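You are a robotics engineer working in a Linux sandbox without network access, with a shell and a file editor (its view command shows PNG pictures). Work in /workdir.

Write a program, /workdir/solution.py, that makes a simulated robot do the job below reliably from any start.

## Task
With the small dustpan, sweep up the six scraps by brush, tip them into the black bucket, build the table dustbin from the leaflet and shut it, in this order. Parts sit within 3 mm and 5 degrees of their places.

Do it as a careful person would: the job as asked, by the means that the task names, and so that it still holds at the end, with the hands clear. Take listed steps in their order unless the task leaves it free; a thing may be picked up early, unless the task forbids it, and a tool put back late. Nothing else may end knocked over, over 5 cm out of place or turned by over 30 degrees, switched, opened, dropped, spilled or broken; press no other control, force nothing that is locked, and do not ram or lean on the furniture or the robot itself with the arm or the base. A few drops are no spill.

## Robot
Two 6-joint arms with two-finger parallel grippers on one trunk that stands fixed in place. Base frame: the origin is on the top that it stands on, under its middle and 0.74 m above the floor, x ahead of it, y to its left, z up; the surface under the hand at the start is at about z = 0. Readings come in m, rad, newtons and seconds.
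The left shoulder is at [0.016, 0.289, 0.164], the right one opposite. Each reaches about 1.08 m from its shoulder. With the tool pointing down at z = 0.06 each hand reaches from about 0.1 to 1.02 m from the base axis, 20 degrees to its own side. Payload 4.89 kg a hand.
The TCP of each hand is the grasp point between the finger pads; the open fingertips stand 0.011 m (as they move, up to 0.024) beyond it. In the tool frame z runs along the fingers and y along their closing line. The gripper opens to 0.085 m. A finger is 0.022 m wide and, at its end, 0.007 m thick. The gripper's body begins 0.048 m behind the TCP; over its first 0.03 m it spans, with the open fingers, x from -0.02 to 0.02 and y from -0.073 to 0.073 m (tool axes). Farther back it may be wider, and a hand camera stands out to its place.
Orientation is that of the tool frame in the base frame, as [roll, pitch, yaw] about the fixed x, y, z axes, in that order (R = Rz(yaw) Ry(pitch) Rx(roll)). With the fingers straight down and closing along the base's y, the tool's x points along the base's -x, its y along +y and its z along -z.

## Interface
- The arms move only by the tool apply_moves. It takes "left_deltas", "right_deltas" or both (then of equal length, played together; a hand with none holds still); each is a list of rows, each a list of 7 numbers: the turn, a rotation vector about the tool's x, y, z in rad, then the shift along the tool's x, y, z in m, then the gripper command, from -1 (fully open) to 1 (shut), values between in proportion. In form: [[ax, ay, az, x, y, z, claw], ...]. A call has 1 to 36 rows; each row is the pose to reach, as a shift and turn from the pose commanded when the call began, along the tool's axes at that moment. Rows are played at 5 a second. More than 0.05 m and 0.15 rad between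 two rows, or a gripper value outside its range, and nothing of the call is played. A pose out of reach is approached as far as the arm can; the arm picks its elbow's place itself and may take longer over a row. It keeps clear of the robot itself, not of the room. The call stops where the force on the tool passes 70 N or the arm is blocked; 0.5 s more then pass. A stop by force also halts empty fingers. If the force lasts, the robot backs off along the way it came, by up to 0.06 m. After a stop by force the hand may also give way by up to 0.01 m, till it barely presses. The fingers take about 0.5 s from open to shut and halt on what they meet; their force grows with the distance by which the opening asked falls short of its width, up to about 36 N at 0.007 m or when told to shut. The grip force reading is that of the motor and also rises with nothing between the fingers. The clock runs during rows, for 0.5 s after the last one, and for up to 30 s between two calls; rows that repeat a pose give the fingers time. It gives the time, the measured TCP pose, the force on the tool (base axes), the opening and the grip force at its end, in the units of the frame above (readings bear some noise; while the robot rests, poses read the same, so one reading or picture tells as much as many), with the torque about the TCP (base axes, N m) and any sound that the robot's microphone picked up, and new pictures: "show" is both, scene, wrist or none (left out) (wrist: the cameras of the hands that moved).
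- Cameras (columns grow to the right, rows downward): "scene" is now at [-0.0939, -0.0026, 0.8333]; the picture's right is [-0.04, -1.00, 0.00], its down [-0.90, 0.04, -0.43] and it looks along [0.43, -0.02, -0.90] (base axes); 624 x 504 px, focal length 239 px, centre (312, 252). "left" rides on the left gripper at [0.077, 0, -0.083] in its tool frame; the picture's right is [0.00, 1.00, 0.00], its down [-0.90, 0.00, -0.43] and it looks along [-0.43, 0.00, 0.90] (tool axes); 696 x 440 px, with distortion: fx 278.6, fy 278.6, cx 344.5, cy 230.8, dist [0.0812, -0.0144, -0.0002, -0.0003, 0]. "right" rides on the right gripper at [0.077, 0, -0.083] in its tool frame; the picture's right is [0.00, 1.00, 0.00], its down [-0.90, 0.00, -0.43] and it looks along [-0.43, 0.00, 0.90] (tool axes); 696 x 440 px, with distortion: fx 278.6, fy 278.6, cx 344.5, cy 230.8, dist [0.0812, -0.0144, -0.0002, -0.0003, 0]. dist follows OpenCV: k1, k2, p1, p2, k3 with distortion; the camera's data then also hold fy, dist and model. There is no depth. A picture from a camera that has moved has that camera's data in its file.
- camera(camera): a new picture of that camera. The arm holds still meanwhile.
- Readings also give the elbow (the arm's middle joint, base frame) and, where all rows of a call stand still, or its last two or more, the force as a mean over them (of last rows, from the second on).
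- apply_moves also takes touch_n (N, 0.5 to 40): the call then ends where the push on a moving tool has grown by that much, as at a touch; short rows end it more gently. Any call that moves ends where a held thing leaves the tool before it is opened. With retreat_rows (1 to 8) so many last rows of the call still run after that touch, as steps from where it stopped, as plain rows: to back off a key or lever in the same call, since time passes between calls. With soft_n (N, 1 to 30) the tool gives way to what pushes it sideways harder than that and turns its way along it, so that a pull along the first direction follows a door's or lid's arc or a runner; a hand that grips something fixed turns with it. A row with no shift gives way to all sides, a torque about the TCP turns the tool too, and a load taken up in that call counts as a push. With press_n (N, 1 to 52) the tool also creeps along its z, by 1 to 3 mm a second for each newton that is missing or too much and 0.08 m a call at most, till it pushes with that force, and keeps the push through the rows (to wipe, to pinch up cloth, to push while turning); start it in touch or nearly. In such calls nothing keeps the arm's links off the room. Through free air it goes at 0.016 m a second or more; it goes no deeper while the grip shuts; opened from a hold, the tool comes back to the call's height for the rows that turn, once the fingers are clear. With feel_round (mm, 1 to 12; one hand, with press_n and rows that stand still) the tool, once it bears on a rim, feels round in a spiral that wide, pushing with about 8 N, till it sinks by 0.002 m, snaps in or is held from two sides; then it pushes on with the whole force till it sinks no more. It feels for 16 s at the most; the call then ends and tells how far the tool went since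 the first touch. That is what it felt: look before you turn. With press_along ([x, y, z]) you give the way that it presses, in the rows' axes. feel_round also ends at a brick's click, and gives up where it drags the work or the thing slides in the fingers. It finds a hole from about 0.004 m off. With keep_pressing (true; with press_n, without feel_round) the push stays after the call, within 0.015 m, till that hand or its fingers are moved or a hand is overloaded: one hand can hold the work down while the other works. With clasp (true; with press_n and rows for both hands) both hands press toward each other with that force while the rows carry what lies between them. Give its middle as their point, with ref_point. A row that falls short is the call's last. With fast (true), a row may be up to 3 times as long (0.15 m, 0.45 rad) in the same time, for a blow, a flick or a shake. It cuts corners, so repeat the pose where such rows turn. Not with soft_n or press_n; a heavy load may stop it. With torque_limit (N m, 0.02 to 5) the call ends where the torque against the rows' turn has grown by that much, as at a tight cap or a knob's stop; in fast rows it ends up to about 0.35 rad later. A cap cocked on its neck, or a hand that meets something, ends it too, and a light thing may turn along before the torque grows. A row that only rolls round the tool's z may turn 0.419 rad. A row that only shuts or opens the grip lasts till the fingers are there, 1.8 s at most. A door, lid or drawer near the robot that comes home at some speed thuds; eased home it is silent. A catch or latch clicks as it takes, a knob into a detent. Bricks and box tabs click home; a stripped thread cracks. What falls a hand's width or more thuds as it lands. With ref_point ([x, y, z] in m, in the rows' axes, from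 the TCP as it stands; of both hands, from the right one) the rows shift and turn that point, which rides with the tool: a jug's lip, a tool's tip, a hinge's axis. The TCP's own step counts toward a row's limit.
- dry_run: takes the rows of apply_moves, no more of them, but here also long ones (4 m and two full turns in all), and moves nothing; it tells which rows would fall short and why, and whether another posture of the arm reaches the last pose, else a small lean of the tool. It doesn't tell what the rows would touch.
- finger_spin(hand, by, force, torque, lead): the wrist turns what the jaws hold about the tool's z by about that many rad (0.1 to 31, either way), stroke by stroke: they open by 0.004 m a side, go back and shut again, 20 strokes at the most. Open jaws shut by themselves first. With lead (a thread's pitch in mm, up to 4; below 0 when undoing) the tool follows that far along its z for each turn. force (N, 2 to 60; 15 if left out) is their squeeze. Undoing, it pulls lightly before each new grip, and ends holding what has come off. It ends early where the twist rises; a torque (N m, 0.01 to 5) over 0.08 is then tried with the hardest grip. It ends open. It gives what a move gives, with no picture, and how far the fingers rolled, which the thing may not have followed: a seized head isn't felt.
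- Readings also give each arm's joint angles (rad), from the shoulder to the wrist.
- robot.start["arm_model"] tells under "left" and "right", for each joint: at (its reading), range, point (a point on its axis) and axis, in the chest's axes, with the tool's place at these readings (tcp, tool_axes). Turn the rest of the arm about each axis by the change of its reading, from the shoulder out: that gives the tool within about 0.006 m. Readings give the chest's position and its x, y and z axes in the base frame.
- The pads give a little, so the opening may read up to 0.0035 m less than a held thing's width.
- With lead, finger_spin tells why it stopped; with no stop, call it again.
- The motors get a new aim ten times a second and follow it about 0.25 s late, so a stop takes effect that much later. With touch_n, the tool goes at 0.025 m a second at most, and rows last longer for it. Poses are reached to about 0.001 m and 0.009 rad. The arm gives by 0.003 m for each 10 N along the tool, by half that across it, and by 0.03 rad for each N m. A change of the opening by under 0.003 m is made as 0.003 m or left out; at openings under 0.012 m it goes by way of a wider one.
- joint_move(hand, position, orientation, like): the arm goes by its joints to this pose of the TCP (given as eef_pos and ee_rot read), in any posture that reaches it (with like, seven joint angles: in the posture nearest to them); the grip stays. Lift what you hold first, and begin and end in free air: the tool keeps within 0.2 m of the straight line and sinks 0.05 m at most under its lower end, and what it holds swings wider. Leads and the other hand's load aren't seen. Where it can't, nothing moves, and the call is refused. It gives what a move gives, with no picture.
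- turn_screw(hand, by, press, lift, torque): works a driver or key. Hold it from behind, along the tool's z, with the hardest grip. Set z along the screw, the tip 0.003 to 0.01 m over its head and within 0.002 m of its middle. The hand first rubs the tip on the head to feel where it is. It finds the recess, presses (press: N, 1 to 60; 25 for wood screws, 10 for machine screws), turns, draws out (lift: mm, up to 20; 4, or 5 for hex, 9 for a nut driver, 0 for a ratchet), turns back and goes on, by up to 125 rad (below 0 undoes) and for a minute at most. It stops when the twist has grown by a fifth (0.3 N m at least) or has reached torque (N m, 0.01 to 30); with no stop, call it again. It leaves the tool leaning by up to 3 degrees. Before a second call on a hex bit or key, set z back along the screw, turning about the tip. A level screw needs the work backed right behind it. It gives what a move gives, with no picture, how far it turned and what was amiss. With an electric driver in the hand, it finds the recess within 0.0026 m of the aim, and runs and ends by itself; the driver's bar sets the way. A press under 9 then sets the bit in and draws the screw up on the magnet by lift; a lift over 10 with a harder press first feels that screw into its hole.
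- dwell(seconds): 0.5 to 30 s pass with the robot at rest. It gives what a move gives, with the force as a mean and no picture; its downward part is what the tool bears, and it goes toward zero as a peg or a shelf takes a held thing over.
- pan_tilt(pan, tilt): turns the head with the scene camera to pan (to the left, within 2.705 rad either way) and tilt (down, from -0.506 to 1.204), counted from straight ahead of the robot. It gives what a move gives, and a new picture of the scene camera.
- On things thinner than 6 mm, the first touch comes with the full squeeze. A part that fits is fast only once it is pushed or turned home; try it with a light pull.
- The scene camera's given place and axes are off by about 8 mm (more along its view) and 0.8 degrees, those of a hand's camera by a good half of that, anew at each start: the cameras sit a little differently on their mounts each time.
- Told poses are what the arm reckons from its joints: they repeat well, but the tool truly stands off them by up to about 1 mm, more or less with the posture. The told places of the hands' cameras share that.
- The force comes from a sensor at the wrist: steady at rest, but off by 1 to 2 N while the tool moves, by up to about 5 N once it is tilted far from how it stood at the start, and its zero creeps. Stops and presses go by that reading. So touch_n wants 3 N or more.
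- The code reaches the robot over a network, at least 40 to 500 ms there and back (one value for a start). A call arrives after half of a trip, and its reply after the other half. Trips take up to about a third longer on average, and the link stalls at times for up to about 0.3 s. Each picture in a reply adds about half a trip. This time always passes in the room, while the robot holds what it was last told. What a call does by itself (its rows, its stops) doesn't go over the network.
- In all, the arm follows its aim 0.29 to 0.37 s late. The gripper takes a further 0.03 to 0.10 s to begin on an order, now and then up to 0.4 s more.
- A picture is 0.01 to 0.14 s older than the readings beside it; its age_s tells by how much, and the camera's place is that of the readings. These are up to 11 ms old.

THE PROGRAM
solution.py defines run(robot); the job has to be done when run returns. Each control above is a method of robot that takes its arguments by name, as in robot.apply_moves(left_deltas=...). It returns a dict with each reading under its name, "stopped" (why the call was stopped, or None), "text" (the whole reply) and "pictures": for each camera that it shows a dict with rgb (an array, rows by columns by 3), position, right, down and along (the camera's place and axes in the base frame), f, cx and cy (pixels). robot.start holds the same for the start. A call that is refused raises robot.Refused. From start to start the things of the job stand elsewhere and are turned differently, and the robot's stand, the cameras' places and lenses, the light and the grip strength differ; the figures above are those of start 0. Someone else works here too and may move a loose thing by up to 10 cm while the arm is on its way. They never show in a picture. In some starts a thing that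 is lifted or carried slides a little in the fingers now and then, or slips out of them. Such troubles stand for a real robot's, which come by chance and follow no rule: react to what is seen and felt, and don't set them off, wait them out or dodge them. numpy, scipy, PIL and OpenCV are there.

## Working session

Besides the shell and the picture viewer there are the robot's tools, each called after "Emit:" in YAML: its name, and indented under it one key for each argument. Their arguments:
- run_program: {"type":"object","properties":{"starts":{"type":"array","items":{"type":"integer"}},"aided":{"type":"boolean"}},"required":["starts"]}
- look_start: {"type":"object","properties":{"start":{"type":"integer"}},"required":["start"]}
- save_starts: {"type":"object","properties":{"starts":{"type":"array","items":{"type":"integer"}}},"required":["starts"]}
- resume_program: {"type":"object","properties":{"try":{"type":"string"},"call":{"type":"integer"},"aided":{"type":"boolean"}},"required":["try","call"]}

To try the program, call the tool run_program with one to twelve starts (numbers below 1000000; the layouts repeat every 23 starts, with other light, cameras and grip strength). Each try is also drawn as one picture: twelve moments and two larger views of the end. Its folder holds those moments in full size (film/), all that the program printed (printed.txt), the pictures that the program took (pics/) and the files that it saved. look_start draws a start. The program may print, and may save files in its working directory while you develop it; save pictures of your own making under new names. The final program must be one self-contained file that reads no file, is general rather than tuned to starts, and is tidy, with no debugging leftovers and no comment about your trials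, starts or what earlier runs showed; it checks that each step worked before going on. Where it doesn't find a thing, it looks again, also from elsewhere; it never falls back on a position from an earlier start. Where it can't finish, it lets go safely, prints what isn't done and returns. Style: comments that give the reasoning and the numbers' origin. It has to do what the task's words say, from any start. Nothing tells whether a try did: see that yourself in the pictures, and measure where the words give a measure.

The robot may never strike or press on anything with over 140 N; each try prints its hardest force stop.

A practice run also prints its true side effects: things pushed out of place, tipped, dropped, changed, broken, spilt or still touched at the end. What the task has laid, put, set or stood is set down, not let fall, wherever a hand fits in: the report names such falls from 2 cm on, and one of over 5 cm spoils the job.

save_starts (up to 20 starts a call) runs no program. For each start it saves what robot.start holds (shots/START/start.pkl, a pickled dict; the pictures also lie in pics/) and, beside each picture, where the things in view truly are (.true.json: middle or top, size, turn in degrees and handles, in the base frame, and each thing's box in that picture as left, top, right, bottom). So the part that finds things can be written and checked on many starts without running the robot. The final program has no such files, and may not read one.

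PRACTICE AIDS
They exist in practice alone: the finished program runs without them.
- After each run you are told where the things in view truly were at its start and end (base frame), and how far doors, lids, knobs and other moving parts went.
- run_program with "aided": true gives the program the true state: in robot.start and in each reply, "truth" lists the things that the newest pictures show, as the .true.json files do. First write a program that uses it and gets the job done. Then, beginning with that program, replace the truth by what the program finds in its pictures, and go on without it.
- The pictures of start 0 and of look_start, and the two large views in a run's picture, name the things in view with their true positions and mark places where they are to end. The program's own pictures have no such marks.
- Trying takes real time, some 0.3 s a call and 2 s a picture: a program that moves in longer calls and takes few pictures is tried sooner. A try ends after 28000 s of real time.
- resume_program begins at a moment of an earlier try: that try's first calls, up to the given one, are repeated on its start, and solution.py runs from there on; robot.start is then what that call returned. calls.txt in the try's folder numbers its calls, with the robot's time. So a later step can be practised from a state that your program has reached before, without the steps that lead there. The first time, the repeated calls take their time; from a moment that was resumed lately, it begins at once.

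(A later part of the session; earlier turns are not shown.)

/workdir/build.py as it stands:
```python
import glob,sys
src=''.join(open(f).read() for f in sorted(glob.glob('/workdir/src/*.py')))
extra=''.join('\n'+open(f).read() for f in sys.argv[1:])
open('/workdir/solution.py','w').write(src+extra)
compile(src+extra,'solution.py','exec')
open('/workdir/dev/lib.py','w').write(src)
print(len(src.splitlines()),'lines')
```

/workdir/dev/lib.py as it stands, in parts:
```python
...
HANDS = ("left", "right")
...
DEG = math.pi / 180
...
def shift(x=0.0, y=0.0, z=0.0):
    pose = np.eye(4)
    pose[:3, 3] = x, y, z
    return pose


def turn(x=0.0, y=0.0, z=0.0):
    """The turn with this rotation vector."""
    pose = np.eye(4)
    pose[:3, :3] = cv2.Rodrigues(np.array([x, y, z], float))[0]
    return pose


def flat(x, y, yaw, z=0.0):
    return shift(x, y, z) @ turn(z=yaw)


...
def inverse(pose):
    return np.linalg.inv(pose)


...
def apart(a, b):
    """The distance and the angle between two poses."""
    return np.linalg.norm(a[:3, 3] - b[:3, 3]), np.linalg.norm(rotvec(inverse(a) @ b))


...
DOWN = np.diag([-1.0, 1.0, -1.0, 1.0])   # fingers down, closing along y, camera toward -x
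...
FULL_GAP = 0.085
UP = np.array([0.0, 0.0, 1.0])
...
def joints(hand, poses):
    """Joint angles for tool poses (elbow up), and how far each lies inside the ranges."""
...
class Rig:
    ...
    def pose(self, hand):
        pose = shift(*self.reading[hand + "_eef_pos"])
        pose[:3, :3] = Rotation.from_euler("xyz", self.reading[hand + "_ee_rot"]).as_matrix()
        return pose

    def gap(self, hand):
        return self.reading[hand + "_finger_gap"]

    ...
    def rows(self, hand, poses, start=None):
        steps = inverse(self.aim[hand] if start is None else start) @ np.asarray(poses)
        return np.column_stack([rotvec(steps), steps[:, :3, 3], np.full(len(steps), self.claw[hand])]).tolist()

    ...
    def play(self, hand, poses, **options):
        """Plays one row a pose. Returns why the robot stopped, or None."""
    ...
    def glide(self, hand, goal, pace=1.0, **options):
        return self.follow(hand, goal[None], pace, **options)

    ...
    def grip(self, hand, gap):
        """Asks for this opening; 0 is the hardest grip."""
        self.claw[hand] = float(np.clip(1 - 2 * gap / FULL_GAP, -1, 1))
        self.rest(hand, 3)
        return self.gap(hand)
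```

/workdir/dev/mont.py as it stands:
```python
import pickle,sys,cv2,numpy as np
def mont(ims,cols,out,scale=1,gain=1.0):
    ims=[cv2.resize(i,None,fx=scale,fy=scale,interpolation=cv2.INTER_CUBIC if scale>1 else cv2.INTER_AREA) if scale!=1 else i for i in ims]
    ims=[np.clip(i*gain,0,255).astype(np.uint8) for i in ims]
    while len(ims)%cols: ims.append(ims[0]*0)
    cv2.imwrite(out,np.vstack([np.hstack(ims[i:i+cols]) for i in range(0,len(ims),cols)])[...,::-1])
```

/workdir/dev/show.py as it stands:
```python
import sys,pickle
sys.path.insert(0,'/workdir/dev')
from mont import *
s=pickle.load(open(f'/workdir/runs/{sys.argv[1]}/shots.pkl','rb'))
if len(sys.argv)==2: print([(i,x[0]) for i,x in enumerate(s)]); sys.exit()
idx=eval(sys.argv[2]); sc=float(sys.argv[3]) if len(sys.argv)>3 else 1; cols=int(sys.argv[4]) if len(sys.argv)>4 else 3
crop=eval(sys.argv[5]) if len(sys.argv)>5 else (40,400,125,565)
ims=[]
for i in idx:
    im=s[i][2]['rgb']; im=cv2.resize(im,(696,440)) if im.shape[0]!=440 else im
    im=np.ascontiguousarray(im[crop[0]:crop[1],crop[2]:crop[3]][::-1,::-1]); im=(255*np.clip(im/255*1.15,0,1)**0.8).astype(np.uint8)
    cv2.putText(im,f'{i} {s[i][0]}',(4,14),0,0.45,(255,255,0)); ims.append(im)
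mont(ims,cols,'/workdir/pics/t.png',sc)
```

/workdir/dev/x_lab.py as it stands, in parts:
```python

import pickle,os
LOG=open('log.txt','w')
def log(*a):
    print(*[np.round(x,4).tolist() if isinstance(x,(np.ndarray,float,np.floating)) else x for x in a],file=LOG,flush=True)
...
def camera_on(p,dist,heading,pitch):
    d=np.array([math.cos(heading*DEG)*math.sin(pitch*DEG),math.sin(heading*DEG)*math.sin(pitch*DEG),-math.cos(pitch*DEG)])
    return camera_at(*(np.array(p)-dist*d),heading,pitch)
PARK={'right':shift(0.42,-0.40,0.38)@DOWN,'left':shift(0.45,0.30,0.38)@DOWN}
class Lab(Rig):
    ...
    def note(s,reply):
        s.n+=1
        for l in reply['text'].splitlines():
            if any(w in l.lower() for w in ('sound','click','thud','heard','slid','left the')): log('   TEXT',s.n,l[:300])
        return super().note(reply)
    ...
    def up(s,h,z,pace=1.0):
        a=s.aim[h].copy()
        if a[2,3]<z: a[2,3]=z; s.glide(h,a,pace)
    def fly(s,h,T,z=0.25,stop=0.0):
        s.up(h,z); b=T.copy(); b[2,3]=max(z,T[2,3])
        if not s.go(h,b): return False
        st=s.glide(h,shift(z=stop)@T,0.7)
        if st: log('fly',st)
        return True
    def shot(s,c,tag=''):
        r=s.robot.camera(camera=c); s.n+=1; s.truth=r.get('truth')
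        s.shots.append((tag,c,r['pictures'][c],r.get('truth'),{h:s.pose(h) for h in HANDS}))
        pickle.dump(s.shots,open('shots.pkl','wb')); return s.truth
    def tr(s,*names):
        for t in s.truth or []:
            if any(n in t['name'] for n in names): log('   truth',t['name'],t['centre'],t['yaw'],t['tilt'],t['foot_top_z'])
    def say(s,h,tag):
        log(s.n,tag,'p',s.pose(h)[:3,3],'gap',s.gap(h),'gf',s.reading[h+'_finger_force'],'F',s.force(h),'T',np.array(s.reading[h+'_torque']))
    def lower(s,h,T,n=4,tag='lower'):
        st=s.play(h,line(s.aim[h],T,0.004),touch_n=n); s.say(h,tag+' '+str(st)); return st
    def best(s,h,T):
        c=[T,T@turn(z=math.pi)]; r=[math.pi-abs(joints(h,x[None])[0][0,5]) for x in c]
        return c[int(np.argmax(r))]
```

View /workdir/pics/t.png

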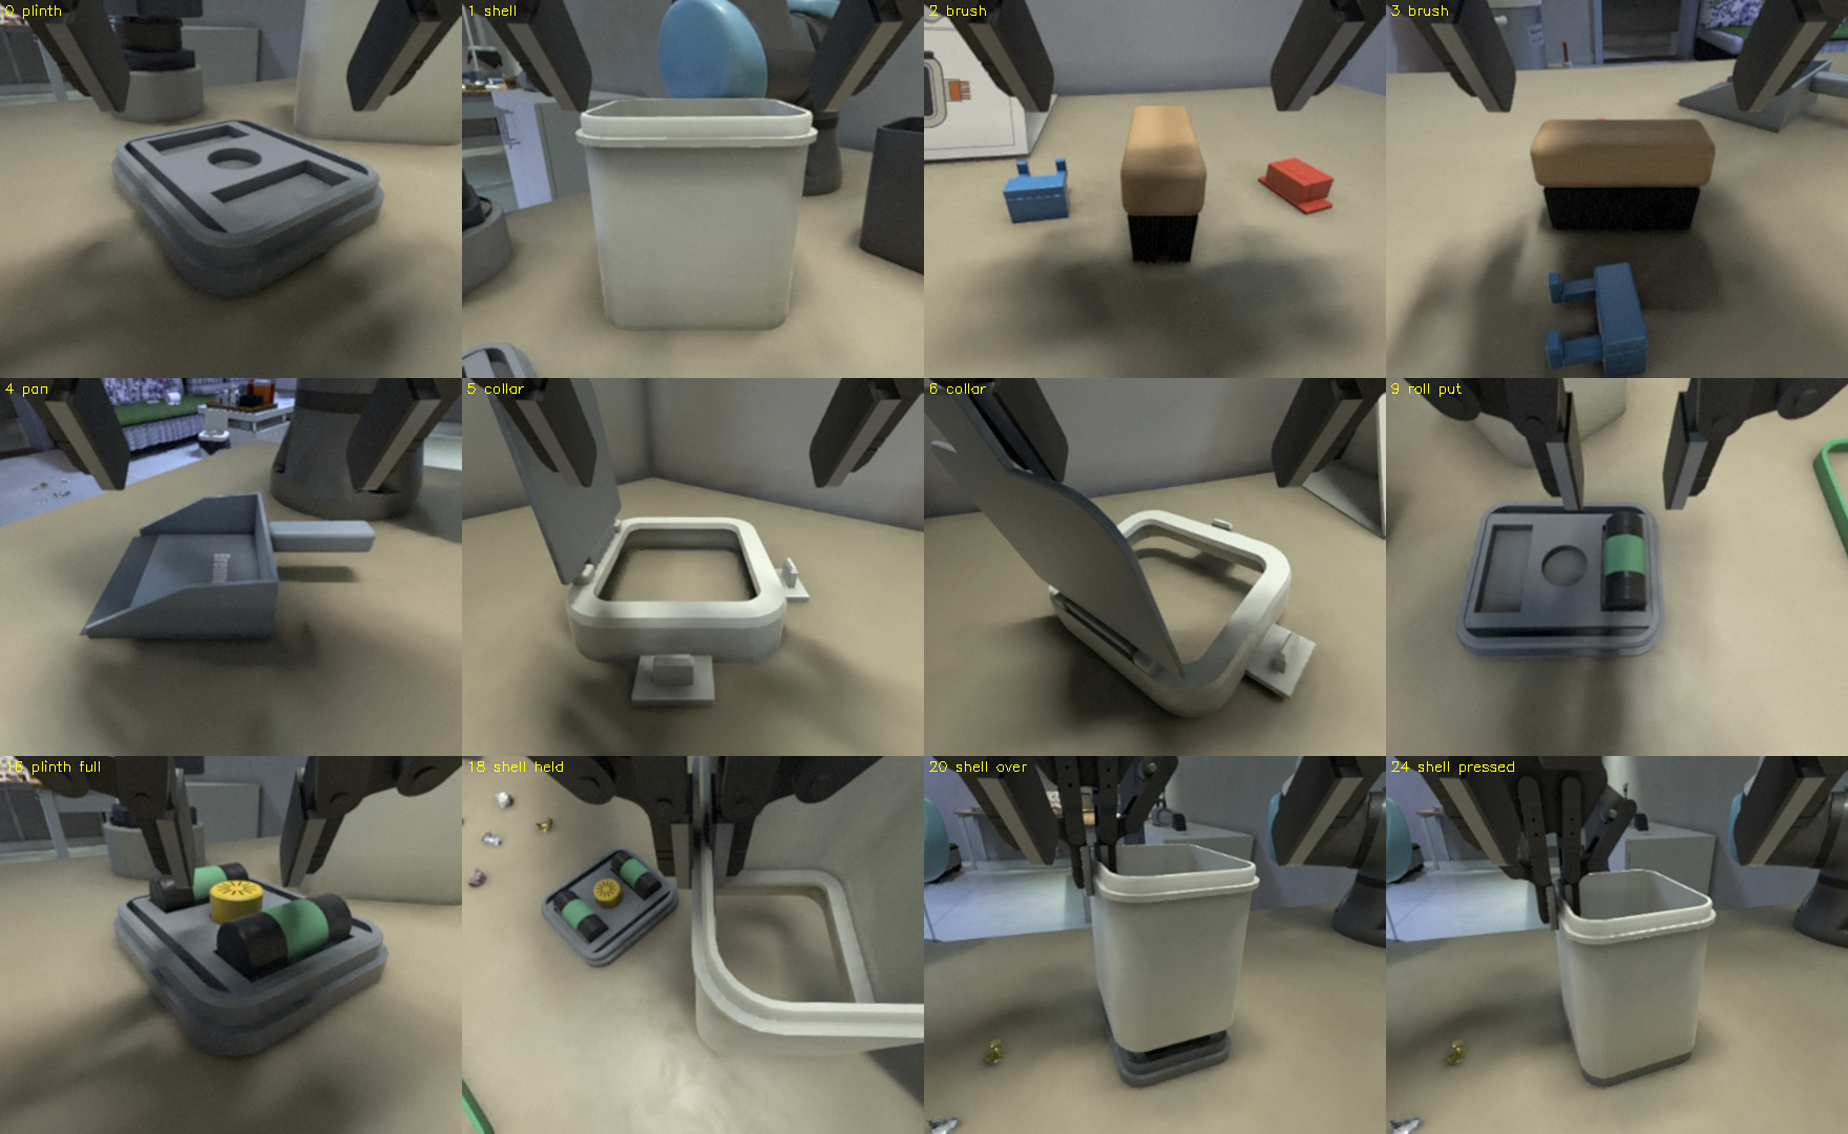

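```bash
cd /workdir; tail -4 runs/010_start0/calls.txt | cut -c1-200; cat >> dev/x_lab.py <<'E'
    def press(s,h,n,rows=8,**o):
        r=s.robot.apply_moves(**{h+'_deltas':s.rows(h,[s.aim[h]]*rows)},press_n=n,**o); s.note(r); s.aim[h]=s.pose(h); s.say(h,'press %d %s'%(n,r['stopped']))
        ex=[l for l in r['text'].splitlines() if not l.startswith(('t:','left','right','chest','head'))]
        if ex: log('   extra',ex)
        return r
    def resume(s):
        for h in HANDS: s.claw[h]=1.0 if s.reading[h+'_finger_force']>15 else float(np.clip(1-2*s.gap(h)/FULL_GAP,-1,1))
E
cat > dev/x_a.py <<'E'
def run(robot):
    L=Lab(robot); L.resume(); h='right'
    PL=flat(0.195,-0.018,5*DEG)
    L.grip(h,0)
    for (x,y,yaw) in ((0,0.0545,90),(-0.0645,0,180),(0,-0.0545,90)):
        T=L.best(h,PL@flat(x,y,(yaw+90)*DEG,0.151+0.0244)@DOWN)
        L.fly(h,T,0.22,0.008); L.lower(h,shift(z=-0.01)@T)
        for n in (15,30,45):
            r=L.press(h,n); L.shot('left','pressed'); L.tr('shell')
        L.up(h,0.2)
    log(list(r.keys()))
    G=shift(0,-0.0545,0.151+0.024-0.025)@DOWN@turn(z=math.pi)
    L.grip(h,0.025); L.fly(h,PL@G,0.22); L.grip(h,0); L.up(h,0.165,0.2); L.say(h,'lifted'); L.shot('left','pull'); L.tr('shell','plinth')
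    L.lower(h,PL@G); L.grip(h,0.025); L.up(h,0.22)
E
python3 build.py dev/x_lab.py dev/x_a.py
```

```text
103 176.9 s camera
104 179.3 s apply_moves
105 181.0 s apply_moves
106 181.1 s camera
313 lines
```

Emit:
resume_program:
  try: "010_start0"
  call: 105
  aided: true

```text
start 0: the program ran to its end; ended at 247 s after 43 calls; force stops 0; side effects: none; picture: runs/011_start0/film.png
truly, at the start (base frame, m): small dustpan middle [0.251, -0.421, 0.02], turned 37.0 degrees; black bucket middle [0.264, 0.343, 0.057], turned -178.0 degrees; bin plinth middle [0.195, -0.018, 0.011], turned -175.0 degrees; small bag roll middle [0.338, 0.001, 0.013], turned -141.0 degrees; small bag roll middle [0.451, -0.056, 0.013], turned 103.0 degrees; charcoal pod middle [0.357, 0.184, 0.012], turned 12.0 degrees; liner hoop middle [0.444, 0.058, 0.006], turned -84.0 degrees; bin shell middle [0.146, 0.156, 0.069], turned 50.0 degrees; lid collar middle [0.502, 0.404, 0.018], turned 39.0 degrees; brush comb middle [0.453, -0.117, 0.011], turned 1.0 degrees; brush hook middle [0.458, -0.225, 0.012], turned 180.0 degrees; label clip middle [0.443, -0.381, 0.009], turned -169.0 degrees; hand brush middle [0.435, -0.292, 0.042], turned -10.0 degrees; bristles middle [0.433, -0.301, 0.015], turned to -0.0 degrees (shut -45.0, open 45.0); bristles middle [0.436, -0.284, 0.015], turned to -0.0 degrees (shut -45.0, open 45.0); leaflet middle [0.625, 0.004, 0.133], turned -91.0 degrees
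truly, at the end (base frame, m): small dustpan middle [0.251, -0.421, 0.02], turned 37.0 degrees; black bucket middle [0.264, 0.343, 0.057], turned -178.0 degrees; bin plinth middle [0.198, -0.021, 0.011], turned -175.0 degrees; small bag roll middle [0.234, -0.019, 0.025], turned -175.0 degrees; small bag roll middle [0.159, -0.026, 0.025], turned -174.0 degrees; charcoal pod middle [0.198, -0.022, 0.024], turned 10.0 degrees; liner hoop middle [0.444, 0.058, 0.006], turned -84.0 degrees; bin shell middle [0.198, -0.021, 0.082], turned 5.0 degrees; lid collar middle [0.502, 0.404, 0.018], turned 40.0 degrees; paper crumb middle [0.294, -0.149, 0.007], turned 41.0 degrees; toffee wrapper middle [0.193, -0.178, 0.006], turned -169.0 degrees; milk sweet wrapper middle [0.256, -0.196, 0.007], turned -65.0 degrees; torn wrapper corner middle [0.329, -0.209, 0.006], turned 94.0 degrees; paper crumb middle [0.214, -0.249, 0.007], turned -118.0 degrees; foil crumb middle [0.281, -0.253, 0.005], turned -12.0 degrees; leaflet middle [0.625, 0.004, 0.133], turned -91.0 degrees
truly, parts that move: bristles turns from -45 (shut) to 45 (open) degrees: -0 at the start, -0 to -0 on the way, -0 at the end; bristles turns from -45 (shut) to 45 (open) degrees: -0 at the start, -0 to -0 on the way, -0 at the end; table bin lid turns from 0 (shut) to 96 (open) degrees: 96 at the start, 96 to 96 on the way, 96 at the end; bristles turns from -45 (shut) to 45 (open) degrees: -0 at the start, -0 to -0 on the way, -0 at the end
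```

```bash
cd /workdir; cat runs/$(ls runs | tail -1)/log.txt | sed 's/stopped in row.*tool got/TOUCH/'
```

```text
4 lower TOUCH p [0.1907, 0.0376, 0.1755] gap 0.0 gf 28.5 F [-0.7, -0.3, 1.3] T [0.05, -0.07, 0.02]
5 press 15 None p [0.1911, 0.0388, 0.174] gap 0.0 gf 29.0 F [-2.1, 2.6, 14.9] T [0.12, -0.02, -0.01]
   truth bin shell [0.195, -0.017, 0.082] 5.0 1 [0.012, 0.152]
7 press 30 None p [0.1911, 0.0389, 0.1737] gap 0.0 gf 28.8 F [-3.1, 2.5, 29.2] T [0.04, 0.05, -0.03]
   truth bin shell [0.195, -0.017, 0.082] 5.0 1 [0.012, 0.152]
9 press 45 None p [0.1909, 0.0404, 0.1737] gap 0.0 gf 29.4 F [-5.3, 1.2, 45.3] T [0.07, 0.12, -0.03]
   truth bin shell [0.195, -0.016, 0.083] 5.0 2 [0.012, 0.153]
15 lower TOUCH p [0.1313, -0.026, 0.1747] gap 0.0 gf 28.5 F [-0.4, -0.4, 5.1] T [0.07, -0.08, 0.01]
16 press 15 None p [0.131, -0.0263, 0.1736] gap 0.0 gf 28.7 F [-1.9, -0.4, 14.7] T [0.11, 0.01, 0.01]
   truth bin shell [0.197, -0.017, 0.082] 5.0 1 [0.012, 0.153]
18 press 30 None p [0.1312, -0.0261, 0.1734] gap 0.0 gf 28.6 F [-3.6, -3.9, 30.4] T [0.01, 0.02, 0.02]
   truth bin shell [0.197, -0.017, 0.082] 5.0 1 [0.012, 0.152]
20 press 45 None p [0.1309, -0.0258, 0.1733] gap 0.0 gf 28.8 F [-3.0, -6.7, 43.6] T [-0.08, 0.02, 0.0]
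   truth bin shell [0.197, -0.016, 0.082] 5.0 1 [0.012, 0.153]
26 lower TOUCH p [0.2003, -0.0735, 0.1747] gap 0.0 gf 28.8 F [-0.1, 0.2, 4.7] T [0.01, 0.01, 0.03]
27 press 15 None p [0.2001, -0.0735, 0.1739] gap 0.0 gf 28.9 F [0.0, -3.6, 14.9] T [-0.02, 0.0, 0.04]
   truth bin shell [0.198, -0.016, 0.082] 5.0 1 [0.012, 0.152]
29 press 30 None p [0.2001, -0.0736, 0.1726] gap 0.0 gf 28.7 F [-1.8, -6.9, 29.6] T [0.0, 0.01, 0.05]
   truth bin shell [0.198, -0.016, 0.082] 5.0 1 [0.012, 0.151]
31 press 45 None p [0.2005, -0.0726, 0.1719] gap 0.0 gf 28.5 F [-5.0, -7.3, 46.4] T [0.03, 0.02, 0.05]
   truth bin shell [0.198, -0.015, 0.081] 5.0 0 [0.012, 0.15]
['stopped', 'text', 't', 'left_eef_pos', 'left_ee_rot', 'left_force', 'left_mean force', 'left_torque', 'left_finger_gap', 'left_finger_force', 'left_joint angles', 'left_elbow', 'right_eef_pos', 'right_ee_rot', 'right_force', 'right_mean force', 'right_torque', 'right_finger_gap', 'right_finger_force', 'right_joint angles', 'right_elbow', "right joints allow a turn about the tool's z of", 'chest position', 'chest axes', 'head pan, tilt', 'truth', 'pictures']
39 lifted p [0.1986, -0.0734, 0.148] gap 0.0059 gf 34.5 F [0.1, -0.5, -1.7] T [0.0, 0.0, 0.01]
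   truth bin plinth [0.198, -0.022, 0.011] -175.0 0 [0.0, 0.022]
   truth bin shell [0.198, -0.02, 0.095] 5.0 2 [0.024, 0.166]
41 lower TOUCH p [0.1984, -0.0733, 0.1364] gap 0.0059 gf 33.9 F [-0.5, 0.2, -0.8] T [0.12, -0.09, 0.0]
```

```bash
cd /workdir; cat >> dev/x_lab.py <<'E'
    def press2(s,n,rows=8,**o):
        r=s.robot.apply_moves(**{h+'_deltas':s.rows(h,[s.aim[h]]*rows) for h in HANDS},press_n=n,**o); s.note(r)
        for h in HANDS: s.aim[h]=s.pose(h); s.say(h,'press2 %d %s'%(n,r['stopped']))
        ex=[l for l in r['text'].splitlines() if not l.startswith(('t:','left','right','chest','head'))]
        if ex: log('   extra',ex,[k for k in r if not k.startswith(('left','right','chest','head'))])
        return r
E
cat > dev/x_a.py <<'E'
def run(robot):
    L=Lab(robot); L.resume()
    PL=flat(0.195,-0.018,5*DEG); lean=15*DEG
    L.fly('left',PARK['left'],0.3)
    for h,s in (('right',-1),('left',1)):
        L.grip(h,0)
        # camera outward: tool x points outward
        T=PL@flat(0,s*0.0545,-s*90*DEG,0.151)@turn(y=-lean)@DOWN@shift(z=-0.0244)
        log(h,T[:3,:3],joints(h,T[None])[0][0])
        L.fly(h,T,0.24,0.008); L.lower(h,shift(z=-0.01)@T)
    down=(L.aim['left'][:3,:3].T@-UP).tolist()
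    for n in (5,10,15,20,30):
        r=L.press2(n,press_along=down); L.shot('scene','pressed'); L.tr('shell')
    for h in HANDS: L.up(h,0.22)
    L.fly('left',PARK['left'],0.3); h='right'
    G=shift(0,-0.0545,0.151+0.024-0.025)@DOWN@turn(z=math.pi)
    L.grip(h,0.025); L.fly(h,PL@G,0.22); L.grip(h,0); L.up(h,0.160,0.2); L.say(h,'lifted'); L.shot('scene','pull'); L.tr('shell','plinth')
    L.lower(h,PL@G); L.grip(h,0.025); L.up(h,0.22)
E
python3 build.py dev/x_lab.py dev/x_a.py; cat > lg <<'E'
#!/bin/bash
cat /workdir/runs/${1:-$(ls /workdir/runs | tail -1)}/log.txt | sed 's/stopped in row.*tool got/TOUCH/'
E
chmod +x lg
```

```text
313 lines
```

Emit:
resume_program:
  try: "010_start0"
  call: 105
  aided: true

```text
start 0: the program ran to its end; ended at 241 s after 35 calls; force stops 0; side effects: none; picture: runs/012_start0/film.png
truly, at the start (base frame, m): small dustpan middle [0.251, -0.421, 0.02], turned 37.0 degrees; black bucket middle [0.264, 0.343, 0.057], turned -178.0 degrees; bin plinth middle [0.195, -0.018, 0.011], turned -175.0 degrees; small bag roll middle [0.338, 0.001, 0.013], turned -141.0 degrees; small bag roll middle [0.451, -0.056, 0.013], turned 103.0 degrees; charcoal pod middle [0.357, 0.184, 0.012], turned 12.0 degrees; liner hoop middle [0.444, 0.058, 0.006], turned -84.0 degrees; bin shell middle [0.146, 0.156, 0.069], turned 50.0 degrees; lid collar middle [0.502, 0.404, 0.018], turned 39.0 degrees; brush comb middle [0.453, -0.117, 0.011], turned 1.0 degrees; brush hook middle [0.458, -0.225, 0.012], turned 180.0 degrees; label clip middle [0.443, -0.381, 0.009], turned -169.0 degrees; hand brush middle [0.435, -0.292, 0.042], turned -10.0 degrees; bristles middle [0.433, -0.301, 0.015], turned to -0.0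 degrees (shut -45.0, open 45.0); bristles middle [0.436, -0.284, 0.015], turned to -0.0 degrees (shut -45.0, open 45.0); leaflet middle [0.625, 0.004, 0.133], turned -91.0 degrees
truly, at the end (base frame, m): small dustpan middle [0.251, -0.421, 0.02], turned 37.0 degrees; black bucket middle [0.264, 0.343, 0.057], turned -178.0 degrees; bin plinth middle [0.196, -0.02, 0.011], turned -176.0 degrees; small bag roll middle [0.233, -0.017, 0.025], turned -176.0 degrees; small bag roll middle [0.157, -0.023, 0.025], turned -176.0 degrees; charcoal pod middle [0.195, -0.02, 0.024], turned 16.0 degrees; liner hoop middle [0.444, 0.058, 0.006], turned -84.0 degrees; bin shell middle [0.196, -0.02, 0.081], turned 5.0 degrees; lid collar middle [0.502, 0.404, 0.018], turned 40.0 degrees; toffee wrapper middle [0.193, -0.178, 0.006], turned -169.0 degrees; paper crumb middle [0.294, -0.149, 0.007], turned 41.0 degrees; milk sweet wrapper middle [0.256, -0.196, 0.007], turned -65.0 degrees; paper crumb middle [0.214, -0.249, 0.007], turned -118.0 degrees; torn wrapper corner middle [0.329, -0.209, 0.006], turned 94.0 degrees; foil crumb middle [0.281, -0.253, 0.005], turned -12.0 degrees; table bin lid middle [0.458, 0.458, 0.085], turned to 96.0 degrees (shut 0.0, open 96.0)
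truly, parts that move: bristles turns from -45 (shut) to 45 (open) degrees: -0 at the start, -0 to -0 on the way, -0 at the end; bristles turns from -45 (shut) to 45 (open) degrees: -0 at the start, -0 to -0 on the way, -0 at the end; table bin lid turns from 0 (shut) to 96 (open) degrees: 96 at the start, 96 to 96 on the way, 96 at the end
```

```bash
cd /workdir; ./lg
```

```text
right [[0.0842, -0.9962, -0.0226], [-0.9623, -0.0872, 0.2578], [-0.2588, 0.0, -0.9659]] [0.6497, -0.4191, 2.4043, 2.1271, 1.3501, -0.9926]
7 lower TOUCH p [0.2013, -0.0779, 0.1746] gap 0.0 gf 25.9 F [0.2, 1.5, 1.9] T [-0.2, 0.02, 0.03]
left [[-0.0842, 0.9962, 0.0226], [0.9623, 0.0872, -0.2578], [-0.2588, 0.0, -0.9659]] [0.7883, -0.3259, 2.3688, 2.2458, 1.4042, -0.6782]
11 lower TOUCH p [0.1899, 0.0415, 0.1745] gap 0.0 gf 25.6 F [-0.9, 0.8, 2.0] T [-0.06, -0.1, 0.04]
12 press2 5 None p [0.1899, 0.0415, 0.1744] gap 0.0 gf 26.0 F [-0.8, 1.2, 3.8] T [-0.12, -0.07, 0.04]
12 press2 5 None p [0.2015, -0.078, 0.1745] gap 0.0 gf 25.7 F [0.1, 0.2, 5.3] T [-0.13, 0.02, 0.04]
   truth bin shell [0.195, -0.018, 0.082] 5.0 0 [0.013, 0.151]
14 press2 10 None p [0.1897, 0.0416, 0.1741] gap 0.0 gf 25.9 F [0.2, 1.8, 8.8] T [-0.14, -0.12, 0.06]
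14 press2 10 None p [0.2018, -0.0779, 0.1742] gap 0.0 gf 25.8 F [-0.4, -0.3, 10.9] T [-0.16, 0.06, 0.06]
   truth bin shell [0.195, -0.018, 0.082] 5.0 0 [0.013, 0.151]
   TEXT 16 heard: snap
16 press2 15 None p [0.1898, 0.0416, 0.173] gap 0.0 gf 25.9 F [-2.8, 3.0, 16.4] T [-0.17, -0.03, 0.03]
16 press2 15 None p [0.2019, -0.0777, 0.1731] gap 0.0 gf 25.7 F [-1.4, -1.2, 13.8] T [-0.08, 0.13, 0.05]
   extra ['heard: snap'] ['stopped', 'text', 't', 'heard', 'truth', 'pictures']
   truth bin shell [0.195, -0.018, 0.081] 6.0 0 [0.012, 0.15]
18 press2 20 None p [0.1898, 0.0416, 0.1729] gap 0.0 gf 26.3 F [-3.3, 3.3, 19.4] T [-0.15, 0.0, 0.02]
18 press2 20 None p [0.2019, -0.0778, 0.173] gap 0.0 gf 25.6 F [0.3, -2.4, 18.5] T [-0.07, 0.07, 0.03]
   truth bin shell [0.195, -0.018, 0.081] 6.0 0 [0.012, 0.15]
20 press2 30 None p [0.19, 0.0417, 0.1728] gap 0.0 gf 25.7 F [-5.3, 5.6, 31.9] T [-0.18, 0.03, 0.01]
20 press2 30 None p [0.202, -0.0778, 0.1728] gap 0.0 gf 25.9 F [-1.3, -3.9, 28.6] T [-0.12, 0.13, 0.05]
   truth bin shell [0.195, -0.018, 0.081] 6.0 0 [0.012, 0.15]
31 lifted p [0.1987, -0.0723, 0.1483] gap 0.0059 gf 34.8 F [-0.6, -0.3, -4.0] T [-0.17, -0.1, 0.01]
   truth bin plinth [0.196, -0.022, 0.019] -176.0 2 [0.006, 0.032]
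   truth bin shell [0.196, -0.019, 0.089] 5.0 2 [0.018, 0.16]
33 lower TOUCH p [0.1989, -0.0726, 0.1407] gap 0.0059 gf 34.7 F [-0.5, -0.2, -2.8] T [0.01, -0.06, 0.01]
```

```bash
cd /workdir; tail -1 runs/012_start0/calls.txt; cat > dev/x_a.py <<'E'
def run(robot):
    L=Lab(robot); L.resume(); h='right'
    PL=flat(0.196,-0.020,4.5*DEG)
    def side(tag,z=0.15,d=0.2):
        L.fly('left',camera_on((0.196,-0.02,z),d,175,62),0.32); L.shot('left',tag); L.tr('shell','bucket','hoop','collar')
    B=flat(0.264,0.343,2*DEG)
    G=shift(0,-0.048,0.114+0.0244-0.012)@DOWN@turn(z=math.pi)
    L.grip(h,0.02); L.fly(h,B@G,0.24); L.grip(h,0); L.say(h,'grip bucket'); L.up(h,0.32,0.5); L.say(h,'lifted'); L.shot(h,'bucket held'); L.tr('bucket')
    L.fly(h,PL@G,0.32,0.165); side('bucket over')
    L.lower(h,shift(z=0.02)@PL@G); L.shot('left','bucket down'); L.tr('bucket','shell')
    L.grip(h,0.012); L.up(h,0.24); L.shot('left','bucket in'); L.tr('bucket','shell'); L.fly('left',PARK['left'],0.32)
    H=flat(0.444,0.058,96*DEG)
    G=shift(0,0.052,0.012+0.0244-0.006)@DOWN; T=L.best(h,H@G); G=inverse(H)@T
    L.grip(h,0.02); L.fly(h,T,0.24); L.grip(h,0); L.say(h,'grip hoop'); L.up(h,0.24,0.5); L.shot(h,'hoop held'); L.tr('hoop')
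    P2=PL@turn(z=math.pi)
    L.fly(h,P2@G,0.24,0.175); side('hoop over')
    L.lower(h,shift(z=0.14)@P2@G); L.shot('left','hoop down'); L.tr('hoop','bucket')
    L.grip(h,0.014); L.up(h,0.24); L.shot('left','hoop in'); L.tr('hoop','shell','bucket'); L.fly('left',PARK['left'],0.32)
    L.fly(h,camera_on((0.196,-0.02,0.15),0.16,90,5),0.3); L.shot(h,'from above'); L.fly(h,PARK['right'],0.3)
E
python3 build.py dev/x_lab.py dev/x_a.py
```

```text
140 240.6 s apply_moves
313 lines
```

Emit:
resume_program:
  try: "012_start0"
  call: 140
  aided: true

```text
start 0: the program ran to its end; ended at 322 s after 46 calls; force stops 1, the hardest at 72 N; side effects: none; picture: runs/013_start0/film.png
truly, at the start (base frame, m): small dustpan middle [0.251, -0.421, 0.02], turned 37.0 degrees; black bucket middle [0.264, 0.343, 0.057], turned -178.0 degrees; bin plinth middle [0.195, -0.018, 0.011], turned -175.0 degrees; small bag roll middle [0.338, 0.001, 0.013], turned -141.0 degrees; small bag roll middle [0.451, -0.056, 0.013], turned 103.0 degrees; charcoal pod middle [0.357, 0.184, 0.012], turned 12.0 degrees; liner hoop middle [0.444, 0.058, 0.006], turned -84.0 degrees; bin shell middle [0.146, 0.156, 0.069], turned 50.0 degrees; lid collar middle [0.502, 0.404, 0.018], turned 39.0 degrees; brush comb middle [0.453, -0.117, 0.011], turned 1.0 degrees; brush hook middle [0.458, -0.225, 0.012], turned 180.0 degrees; label clip middle [0.443, -0.381, 0.009], turned -169.0 degrees; hand brush middle [0.435, -0.292, 0.042], turned -10.0 degrees; bristles middle [0.433, -0.301, 0.015], turned to -0.0 degrees (shut -45.0, open 45.0); bristles middle [0.436, -0.284, 0.015], turned to -0.0 degrees (shut -45.0, open 45.0); leaflet middle [0.625, 0.004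, 0.133], turned -91.0 degrees
truly, at the end (base frame, m): small dustpan middle [0.251, -0.421, 0.02], turned 37.0 degrees; black bucket middle [0.187, -0.026, 0.103], turned -175.0 degrees; bin plinth middle [0.19, -0.027, 0.011], turned -175.0 degrees; liner hoop middle [0.444, 0.058, 0.006], turned -84.0 degrees; bin shell middle [0.19, -0.027, 0.081], turned 6.0 degrees; lid collar middle [0.502, 0.404, 0.018], turned 40.0 degrees; brush comb middle [0.453, -0.117, 0.011], turned 1.0 degrees; brush hook middle [0.458, -0.225, 0.012], turned 180.0 degrees; label clip middle [0.443, -0.381, 0.009], turned -169.0 degrees; hand brush middle [0.435, -0.292, 0.042], turned -10.0 degrees; bristles middle [0.433, -0.301, 0.015], turned to -0.0 degrees (shut -45.0, open 45.0); foil crumb middle [0.281, -0.253, 0.005], turned -12.0 degrees; torn wrapper corner middle [0.329, -0.209, 0.006], turned 94.0 degrees
truly, parts that move: bristles turns from -45 (shut) to 45 (open) degrees: -0 at the start, -0 to -0 on the way, -0 at the end; bristles turns from -45 (shut) to 45 (open) degrees: -0 at the start, -0 to -0 on the way, -0 at the end; bristles turns from -45 (shut) to 45 (open) degrees: -0 at the start, -0 to -0 on the way, -0 at the end
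```

```bash
cd /workdir; ./lg; python3 dev/show.py 013_start0 "range(9)" 1.2 3 "(80,400,125,565)"
```

```text
5 grip bucket p [0.2651, 0.2958, 0.126] gap 0.0033 gf 30.9 F [-0.4, -0.2, 2.0] T [0.26, -0.09, -0.03]
6 lifted p [0.265, 0.2949, 0.2831] gap 0.003 gf 31.4 F [-0.3, 0.0, -1.6] T [-0.04, -0.06, 0.01]
   truth black bucket [0.264, 0.34, 0.212] -178.0 3 [0.153, 0.272]
   truth black bucket [0.264, 0.338, 0.183] -178.0 3 [0.124, 0.243]
   truth liner hoop [0.444, 0.058, 0.006] -84.0 0 [0.0, 0.012]
   truth bin shell [0.196, -0.02, 0.081] 5.0 0 [0.012, 0.15]
   truth lid collar [0.502, 0.404, 0.018] 40.0 0 [0.0, 0.036]
13 lower TOUCH p [0.2652, 0.2942, 0.1277] gap 0.003 gf 31.3 F [-0.2, 0.4, -0.1] T [0.0, -0.04, 0.01]
   truth black bucket [0.264, 0.34, 0.058] -178.0 2 [0.0, 0.116]
   truth bin shell [0.196, -0.02, 0.081] 5.0 0 [0.012, 0.15]
   truth black bucket [0.264, 0.339, 0.057] -178.0 0 [0.0, 0.114]
   truth bin shell [0.196, -0.02, 0.081] 5.0 0 [0.012, 0.15]
fly stopped in row 9 (right hand): the force on the tool passed its limit at 72 N (the readings are from after the stop); the commanded pose is now the measured one
24 grip hoop p [0.2679, 0.2965, 0.0668] gap 0.0033 gf 31.1 F [-0.1, 0.0, 4.0] T [0.03, 0.03, 0.04]
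   truth liner hoop [0.444, 0.058, 0.006] -84.0 0 [0.0, 0.012]
   truth black bucket [0.189, -0.026, 0.183] -174.0 7 [0.117, 0.249]
   truth liner hoop [0.444, 0.058, 0.006] -84.0 0 [0.0, 0.012]
   truth bin shell [0.191, -0.026, 0.081] 5.0 0 [0.012, 0.15]
   truth lid collar [0.502, 0.404, 0.018] 40.0 0 [0.0, 0.036]
32 lower TOUCH p [0.1975, -0.0703, 0.188] gap 0.003 gf 30.9 F [-0.6, -0.7, -1.6] T [0.05, -0.01, -0.01]
   truth black bucket [0.191, -0.026, 0.176] -174.0 5 [0.112, 0.239]
   truth liner hoop [0.444, 0.058, 0.006] -84.0 0 [0.0, 0.012]
   truth black bucket [0.187, -0.026, 0.103] -175.0 0 [0.046, 0.16]
   truth liner hoop [0.444, 0.058, 0.006] -84.0 0 [0.0, 0.012]
   truth bin shell [0.19, -0.027, 0.081] 6.0 0 [0.012, 0.15]
```

View /workdir/pics/t.png

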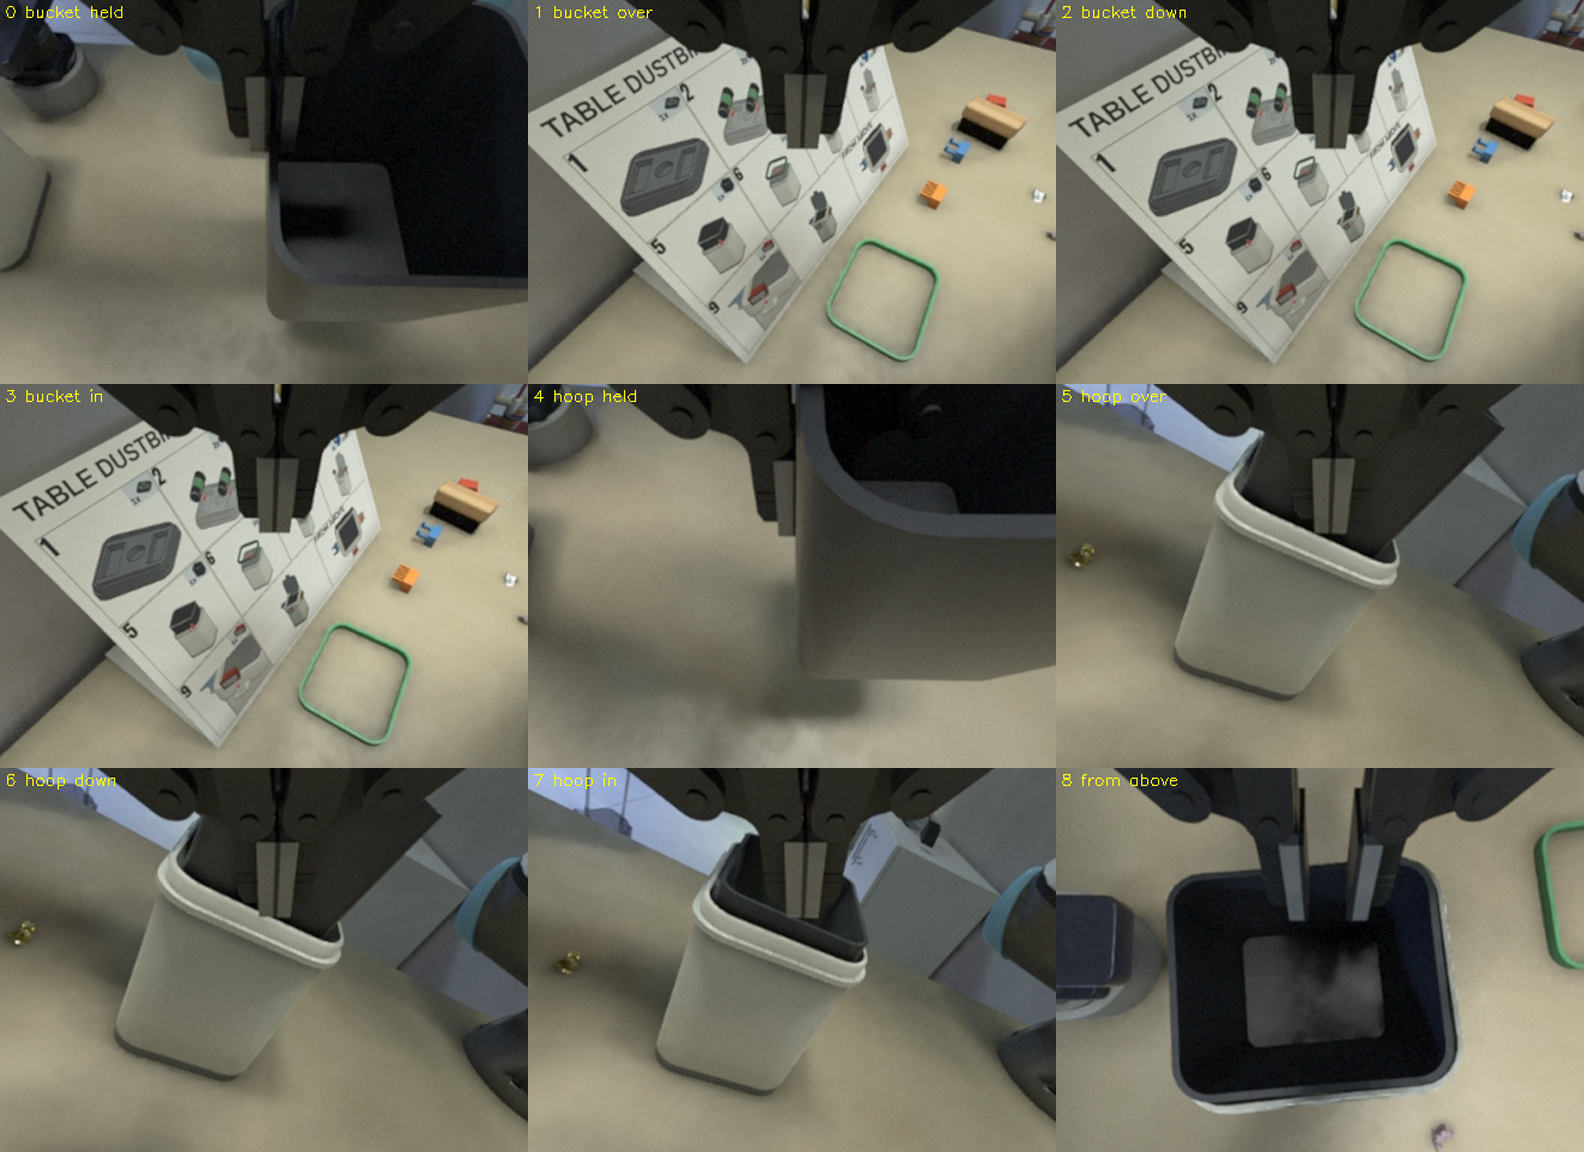

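```bash
cd /workdir; python3 - <<'E'
import re
s=open('dev/x_lab.py').read()
s=s.replace("""            if any(w in l.lower() for w in ('sound','click','thud','heard','slid','left the')): log('   TEXT',s.n,l[:300])""","""            if not re.match(r'(t:|left_|right_|chest|head|(left|right) joints)',l) and 'as much as was asked' not in l: log('   TEXT',s.n,l[:400])""").replace("import pickle,os","import pickle,os,re")
s+='''    def play(s,h,poses,**o):
        st=super().play(h,poses,**o)
        d,a=apart(s.pose(h),s.aim[h])
        if d>0.008 or a>0.05: log('SHORT',h,d,a); s.aim[h]=s.pose(h)
        return st
'''
open('dev/x_lab.py','w').write(s)
s=open('dev/x_a.py').read()
s=s.replace("L.up(h,0.32,0.5)","L.up(h,0.2,0.5); L.glide(h,shift(0.03,-0.1,0.1)@L.aim[h])").replace("L.fly(h,PL@G,0.32,0.165)","L.fly(h,PL@G,0.30,0.16)")
s=s.replace("L.fly('left',camera_on((0.196,-0.02,z),d,175,62),0.32)","L.grip('left',0.085); L.fly('left',camera_on((0.196,-0.02,z),d,-110,55),0.32)").replace("d=0.2)","d=0.26)")
s=s.replace("L.lower(h,shift(z=0.02)@PL@G)","L.glide(h,PL@G@shift(0,0,-0.16)); L.lower(h,shift(z=0.02)@PL@G)")
s=s.replace("G=shift(0,-0.048,0.114+0.0244-0.012)","G=shift(0,-0.0475,0.114+0.0244-0.018)")
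open('dev/x_a.py','w').write(s)
E
python3 build.py dev/x_lab.py dev/x_a.py
```

```text
313 lines
```

Emit:
resume_program:
  try: "012_start0"
  call: 140
  aided: true

```text
start 0: the program ran to its end; ended at 328 s after 50 calls; force stops 0; side effects: none; picture: runs/014_start0/film.png
truly, at the start (base frame, m): small dustpan middle [0.251, -0.421, 0.02], turned 37.0 degrees; black bucket middle [0.264, 0.343, 0.057], turned -178.0 degrees; bin plinth middle [0.195, -0.018, 0.011], turned -175.0 degrees; small bag roll middle [0.338, 0.001, 0.013], turned -141.0 degrees; small bag roll middle [0.451, -0.056, 0.013], turned 103.0 degrees; charcoal pod middle [0.357, 0.184, 0.012], turned 12.0 degrees; liner hoop middle [0.444, 0.058, 0.006], turned -84.0 degrees; bin shell middle [0.146, 0.156, 0.069], turned 50.0 degrees; lid collar middle [0.502, 0.404, 0.018], turned 39.0 degrees; brush comb middle [0.453, -0.117, 0.011], turned 1.0 degrees; brush hook middle [0.458, -0.225, 0.012], turned 180.0 degrees; label clip middle [0.443, -0.381, 0.009], turned -169.0 degrees; hand brush middle [0.435, -0.292, 0.042], turned -10.0 degrees; bristles middle [0.433, -0.301, 0.015], turned to -0.0 degrees (shut -45.0, open 45.0); bristles middle [0.436, -0.284, 0.015], turned to -0.0 degrees (shut -45.0, open 45.0); leaflet middle [0.625, 0.004, 0.133], turned -91.0 degrees
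truly, at the end (base frame, m): small dustpan middle [0.251, -0.421, 0.02], turned 37.0 degrees; black bucket middle [0.198, -0.023, 0.103], turned -174.0 degrees; bin plinth middle [0.196, -0.02, 0.011], turned -176.0 degrees; liner hoop middle [0.198, -0.019, 0.162], turned 4.0 degrees; bin shell middle [0.196, -0.02, 0.081], turned 5.0 degrees; lid collar middle [0.502, 0.404, 0.018], turned 40.0 degrees; brush comb middle [0.453, -0.117, 0.011], turned 1.0 degrees; brush hook middle [0.458, -0.225, 0.012], turned 180.0 degrees; label clip middle [0.443, -0.381, 0.009], turned -169.0 degrees; table bin lid middle [0.458, 0.458, 0.085], turned to 96.0 degrees (shut 0.0, open 96.0); hand brush middle [0.435, -0.292, 0.042], turned -10.0 degrees; bristles middle [0.433, -0.301, 0.015], turned to -0.0 degrees (shut -45.0, open 45.0); bristles middle [0.436, -0.284, 0.015], turned to -0.0 degrees (shut -45.0, open 45.0); foil crumb middle [0.281, -0.253, 0.005], turned -12.0 degrees; torn wrapper corner middle [0.329, -0.209, 0.006], turned 94.0 degrees
truly, parts that move: bristles turns from -45 (shut) to 45 (open) degrees: -0 at the start, -0 to -0 on the way, -0 at the end; bristles turns from -45 (shut) to 45 (open) degrees: -0 at the start, -0 to -0 on the way, -0 at the end; table bin lid turns from 0 (shut) to 96 (open) degrees: 96 at the start, 96 to 96 on the way, 96 at the end
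```

```bash
cd /workdir; ./lg; python3 dev/show.py 014_start0 "range(9)" 1.2 3 "(80,400,125,565)"
```

```text
5 grip bucket p [0.2649, 0.2965, 0.1211] gap 0.0033 gf 31.3 F [-0.5, 0.0, 2.9] T [0.33, -0.06, -0.01]
7 lifted p [0.2957, 0.1964, 0.299] gap 0.003 gf 30.4 F [-0.4, 0.2, -1.1] T [-0.08, -0.07, -0.01]
   truth black bucket [0.295, 0.241, 0.234] -178.0 3 [0.175, 0.293]
   truth black bucket [0.198, -0.022, 0.215] -176.0 3 [0.156, 0.274]
   truth liner hoop [0.444, 0.058, 0.006] -84.0 0 [0.0, 0.012]
   truth bin shell [0.196, -0.02, 0.081] 5.0 0 [0.012, 0.15]
   truth lid collar [0.502, 0.404, 0.018] 40.0 0 [0.0, 0.036]
16 lower TOUCH p [0.2009, -0.0667, 0.1746] gap 0.003 gf 30.6 F [-0.4, 0.0, 0.3] T [-0.02, -0.08, 0.02]
   truth black bucket [0.198, -0.022, 0.11] -176.0 3 [0.051, 0.169]
   truth bin shell [0.196, -0.02, 0.081] 5.0 0 [0.012, 0.15]
   truth black bucket [0.198, -0.023, 0.103] -174.0 0 [0.046, 0.16]
   truth bin shell [0.196, -0.02, 0.081] 5.0 0 [0.012, 0.15]
27 grip hoop p [0.3917, 0.0532, 0.031] gap 0.0041 gf 32.1 F [0.1, -0.4, 0.6] T [0.06, 0.0, 0.0]
   truth liner hoop [0.443, 0.058, 0.215] -84.0 0 [0.209, 0.222]
   truth black bucket [0.198, -0.023, 0.103] -174.0 0 [0.046, 0.16]
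   truth liner hoop [0.195, -0.021, 0.181] 5.0 0 [0.174, 0.187]
   truth bin shell [0.196, -0.02, 0.081] 5.0 0 [0.012, 0.15]
   truth lid collar [0.502, 0.404, 0.018] 40.0 0 [0.0, 0.036]
36 lower TOUCH p [0.1993, -0.0721, 0.1909] gap 0.0041 gf 32.3 F [-0.1, 0.3, 1.2] T [-0.04, -0.03, 0.02]
   truth black bucket [0.198, -0.023, 0.103] -174.0 0 [0.046, 0.16]
   truth liner hoop [0.195, -0.021, 0.166] 5.0 0 [0.16, 0.173]
   truth black bucket [0.198, -0.023, 0.103] -174.0 0 [0.046, 0.16]
   truth liner hoop [0.198, -0.019, 0.162] 4.0 6 [0.15, 0.174]
   truth bin shell [0.196, -0.02, 0.081] 5.0 0 [0.012, 0.15]
```

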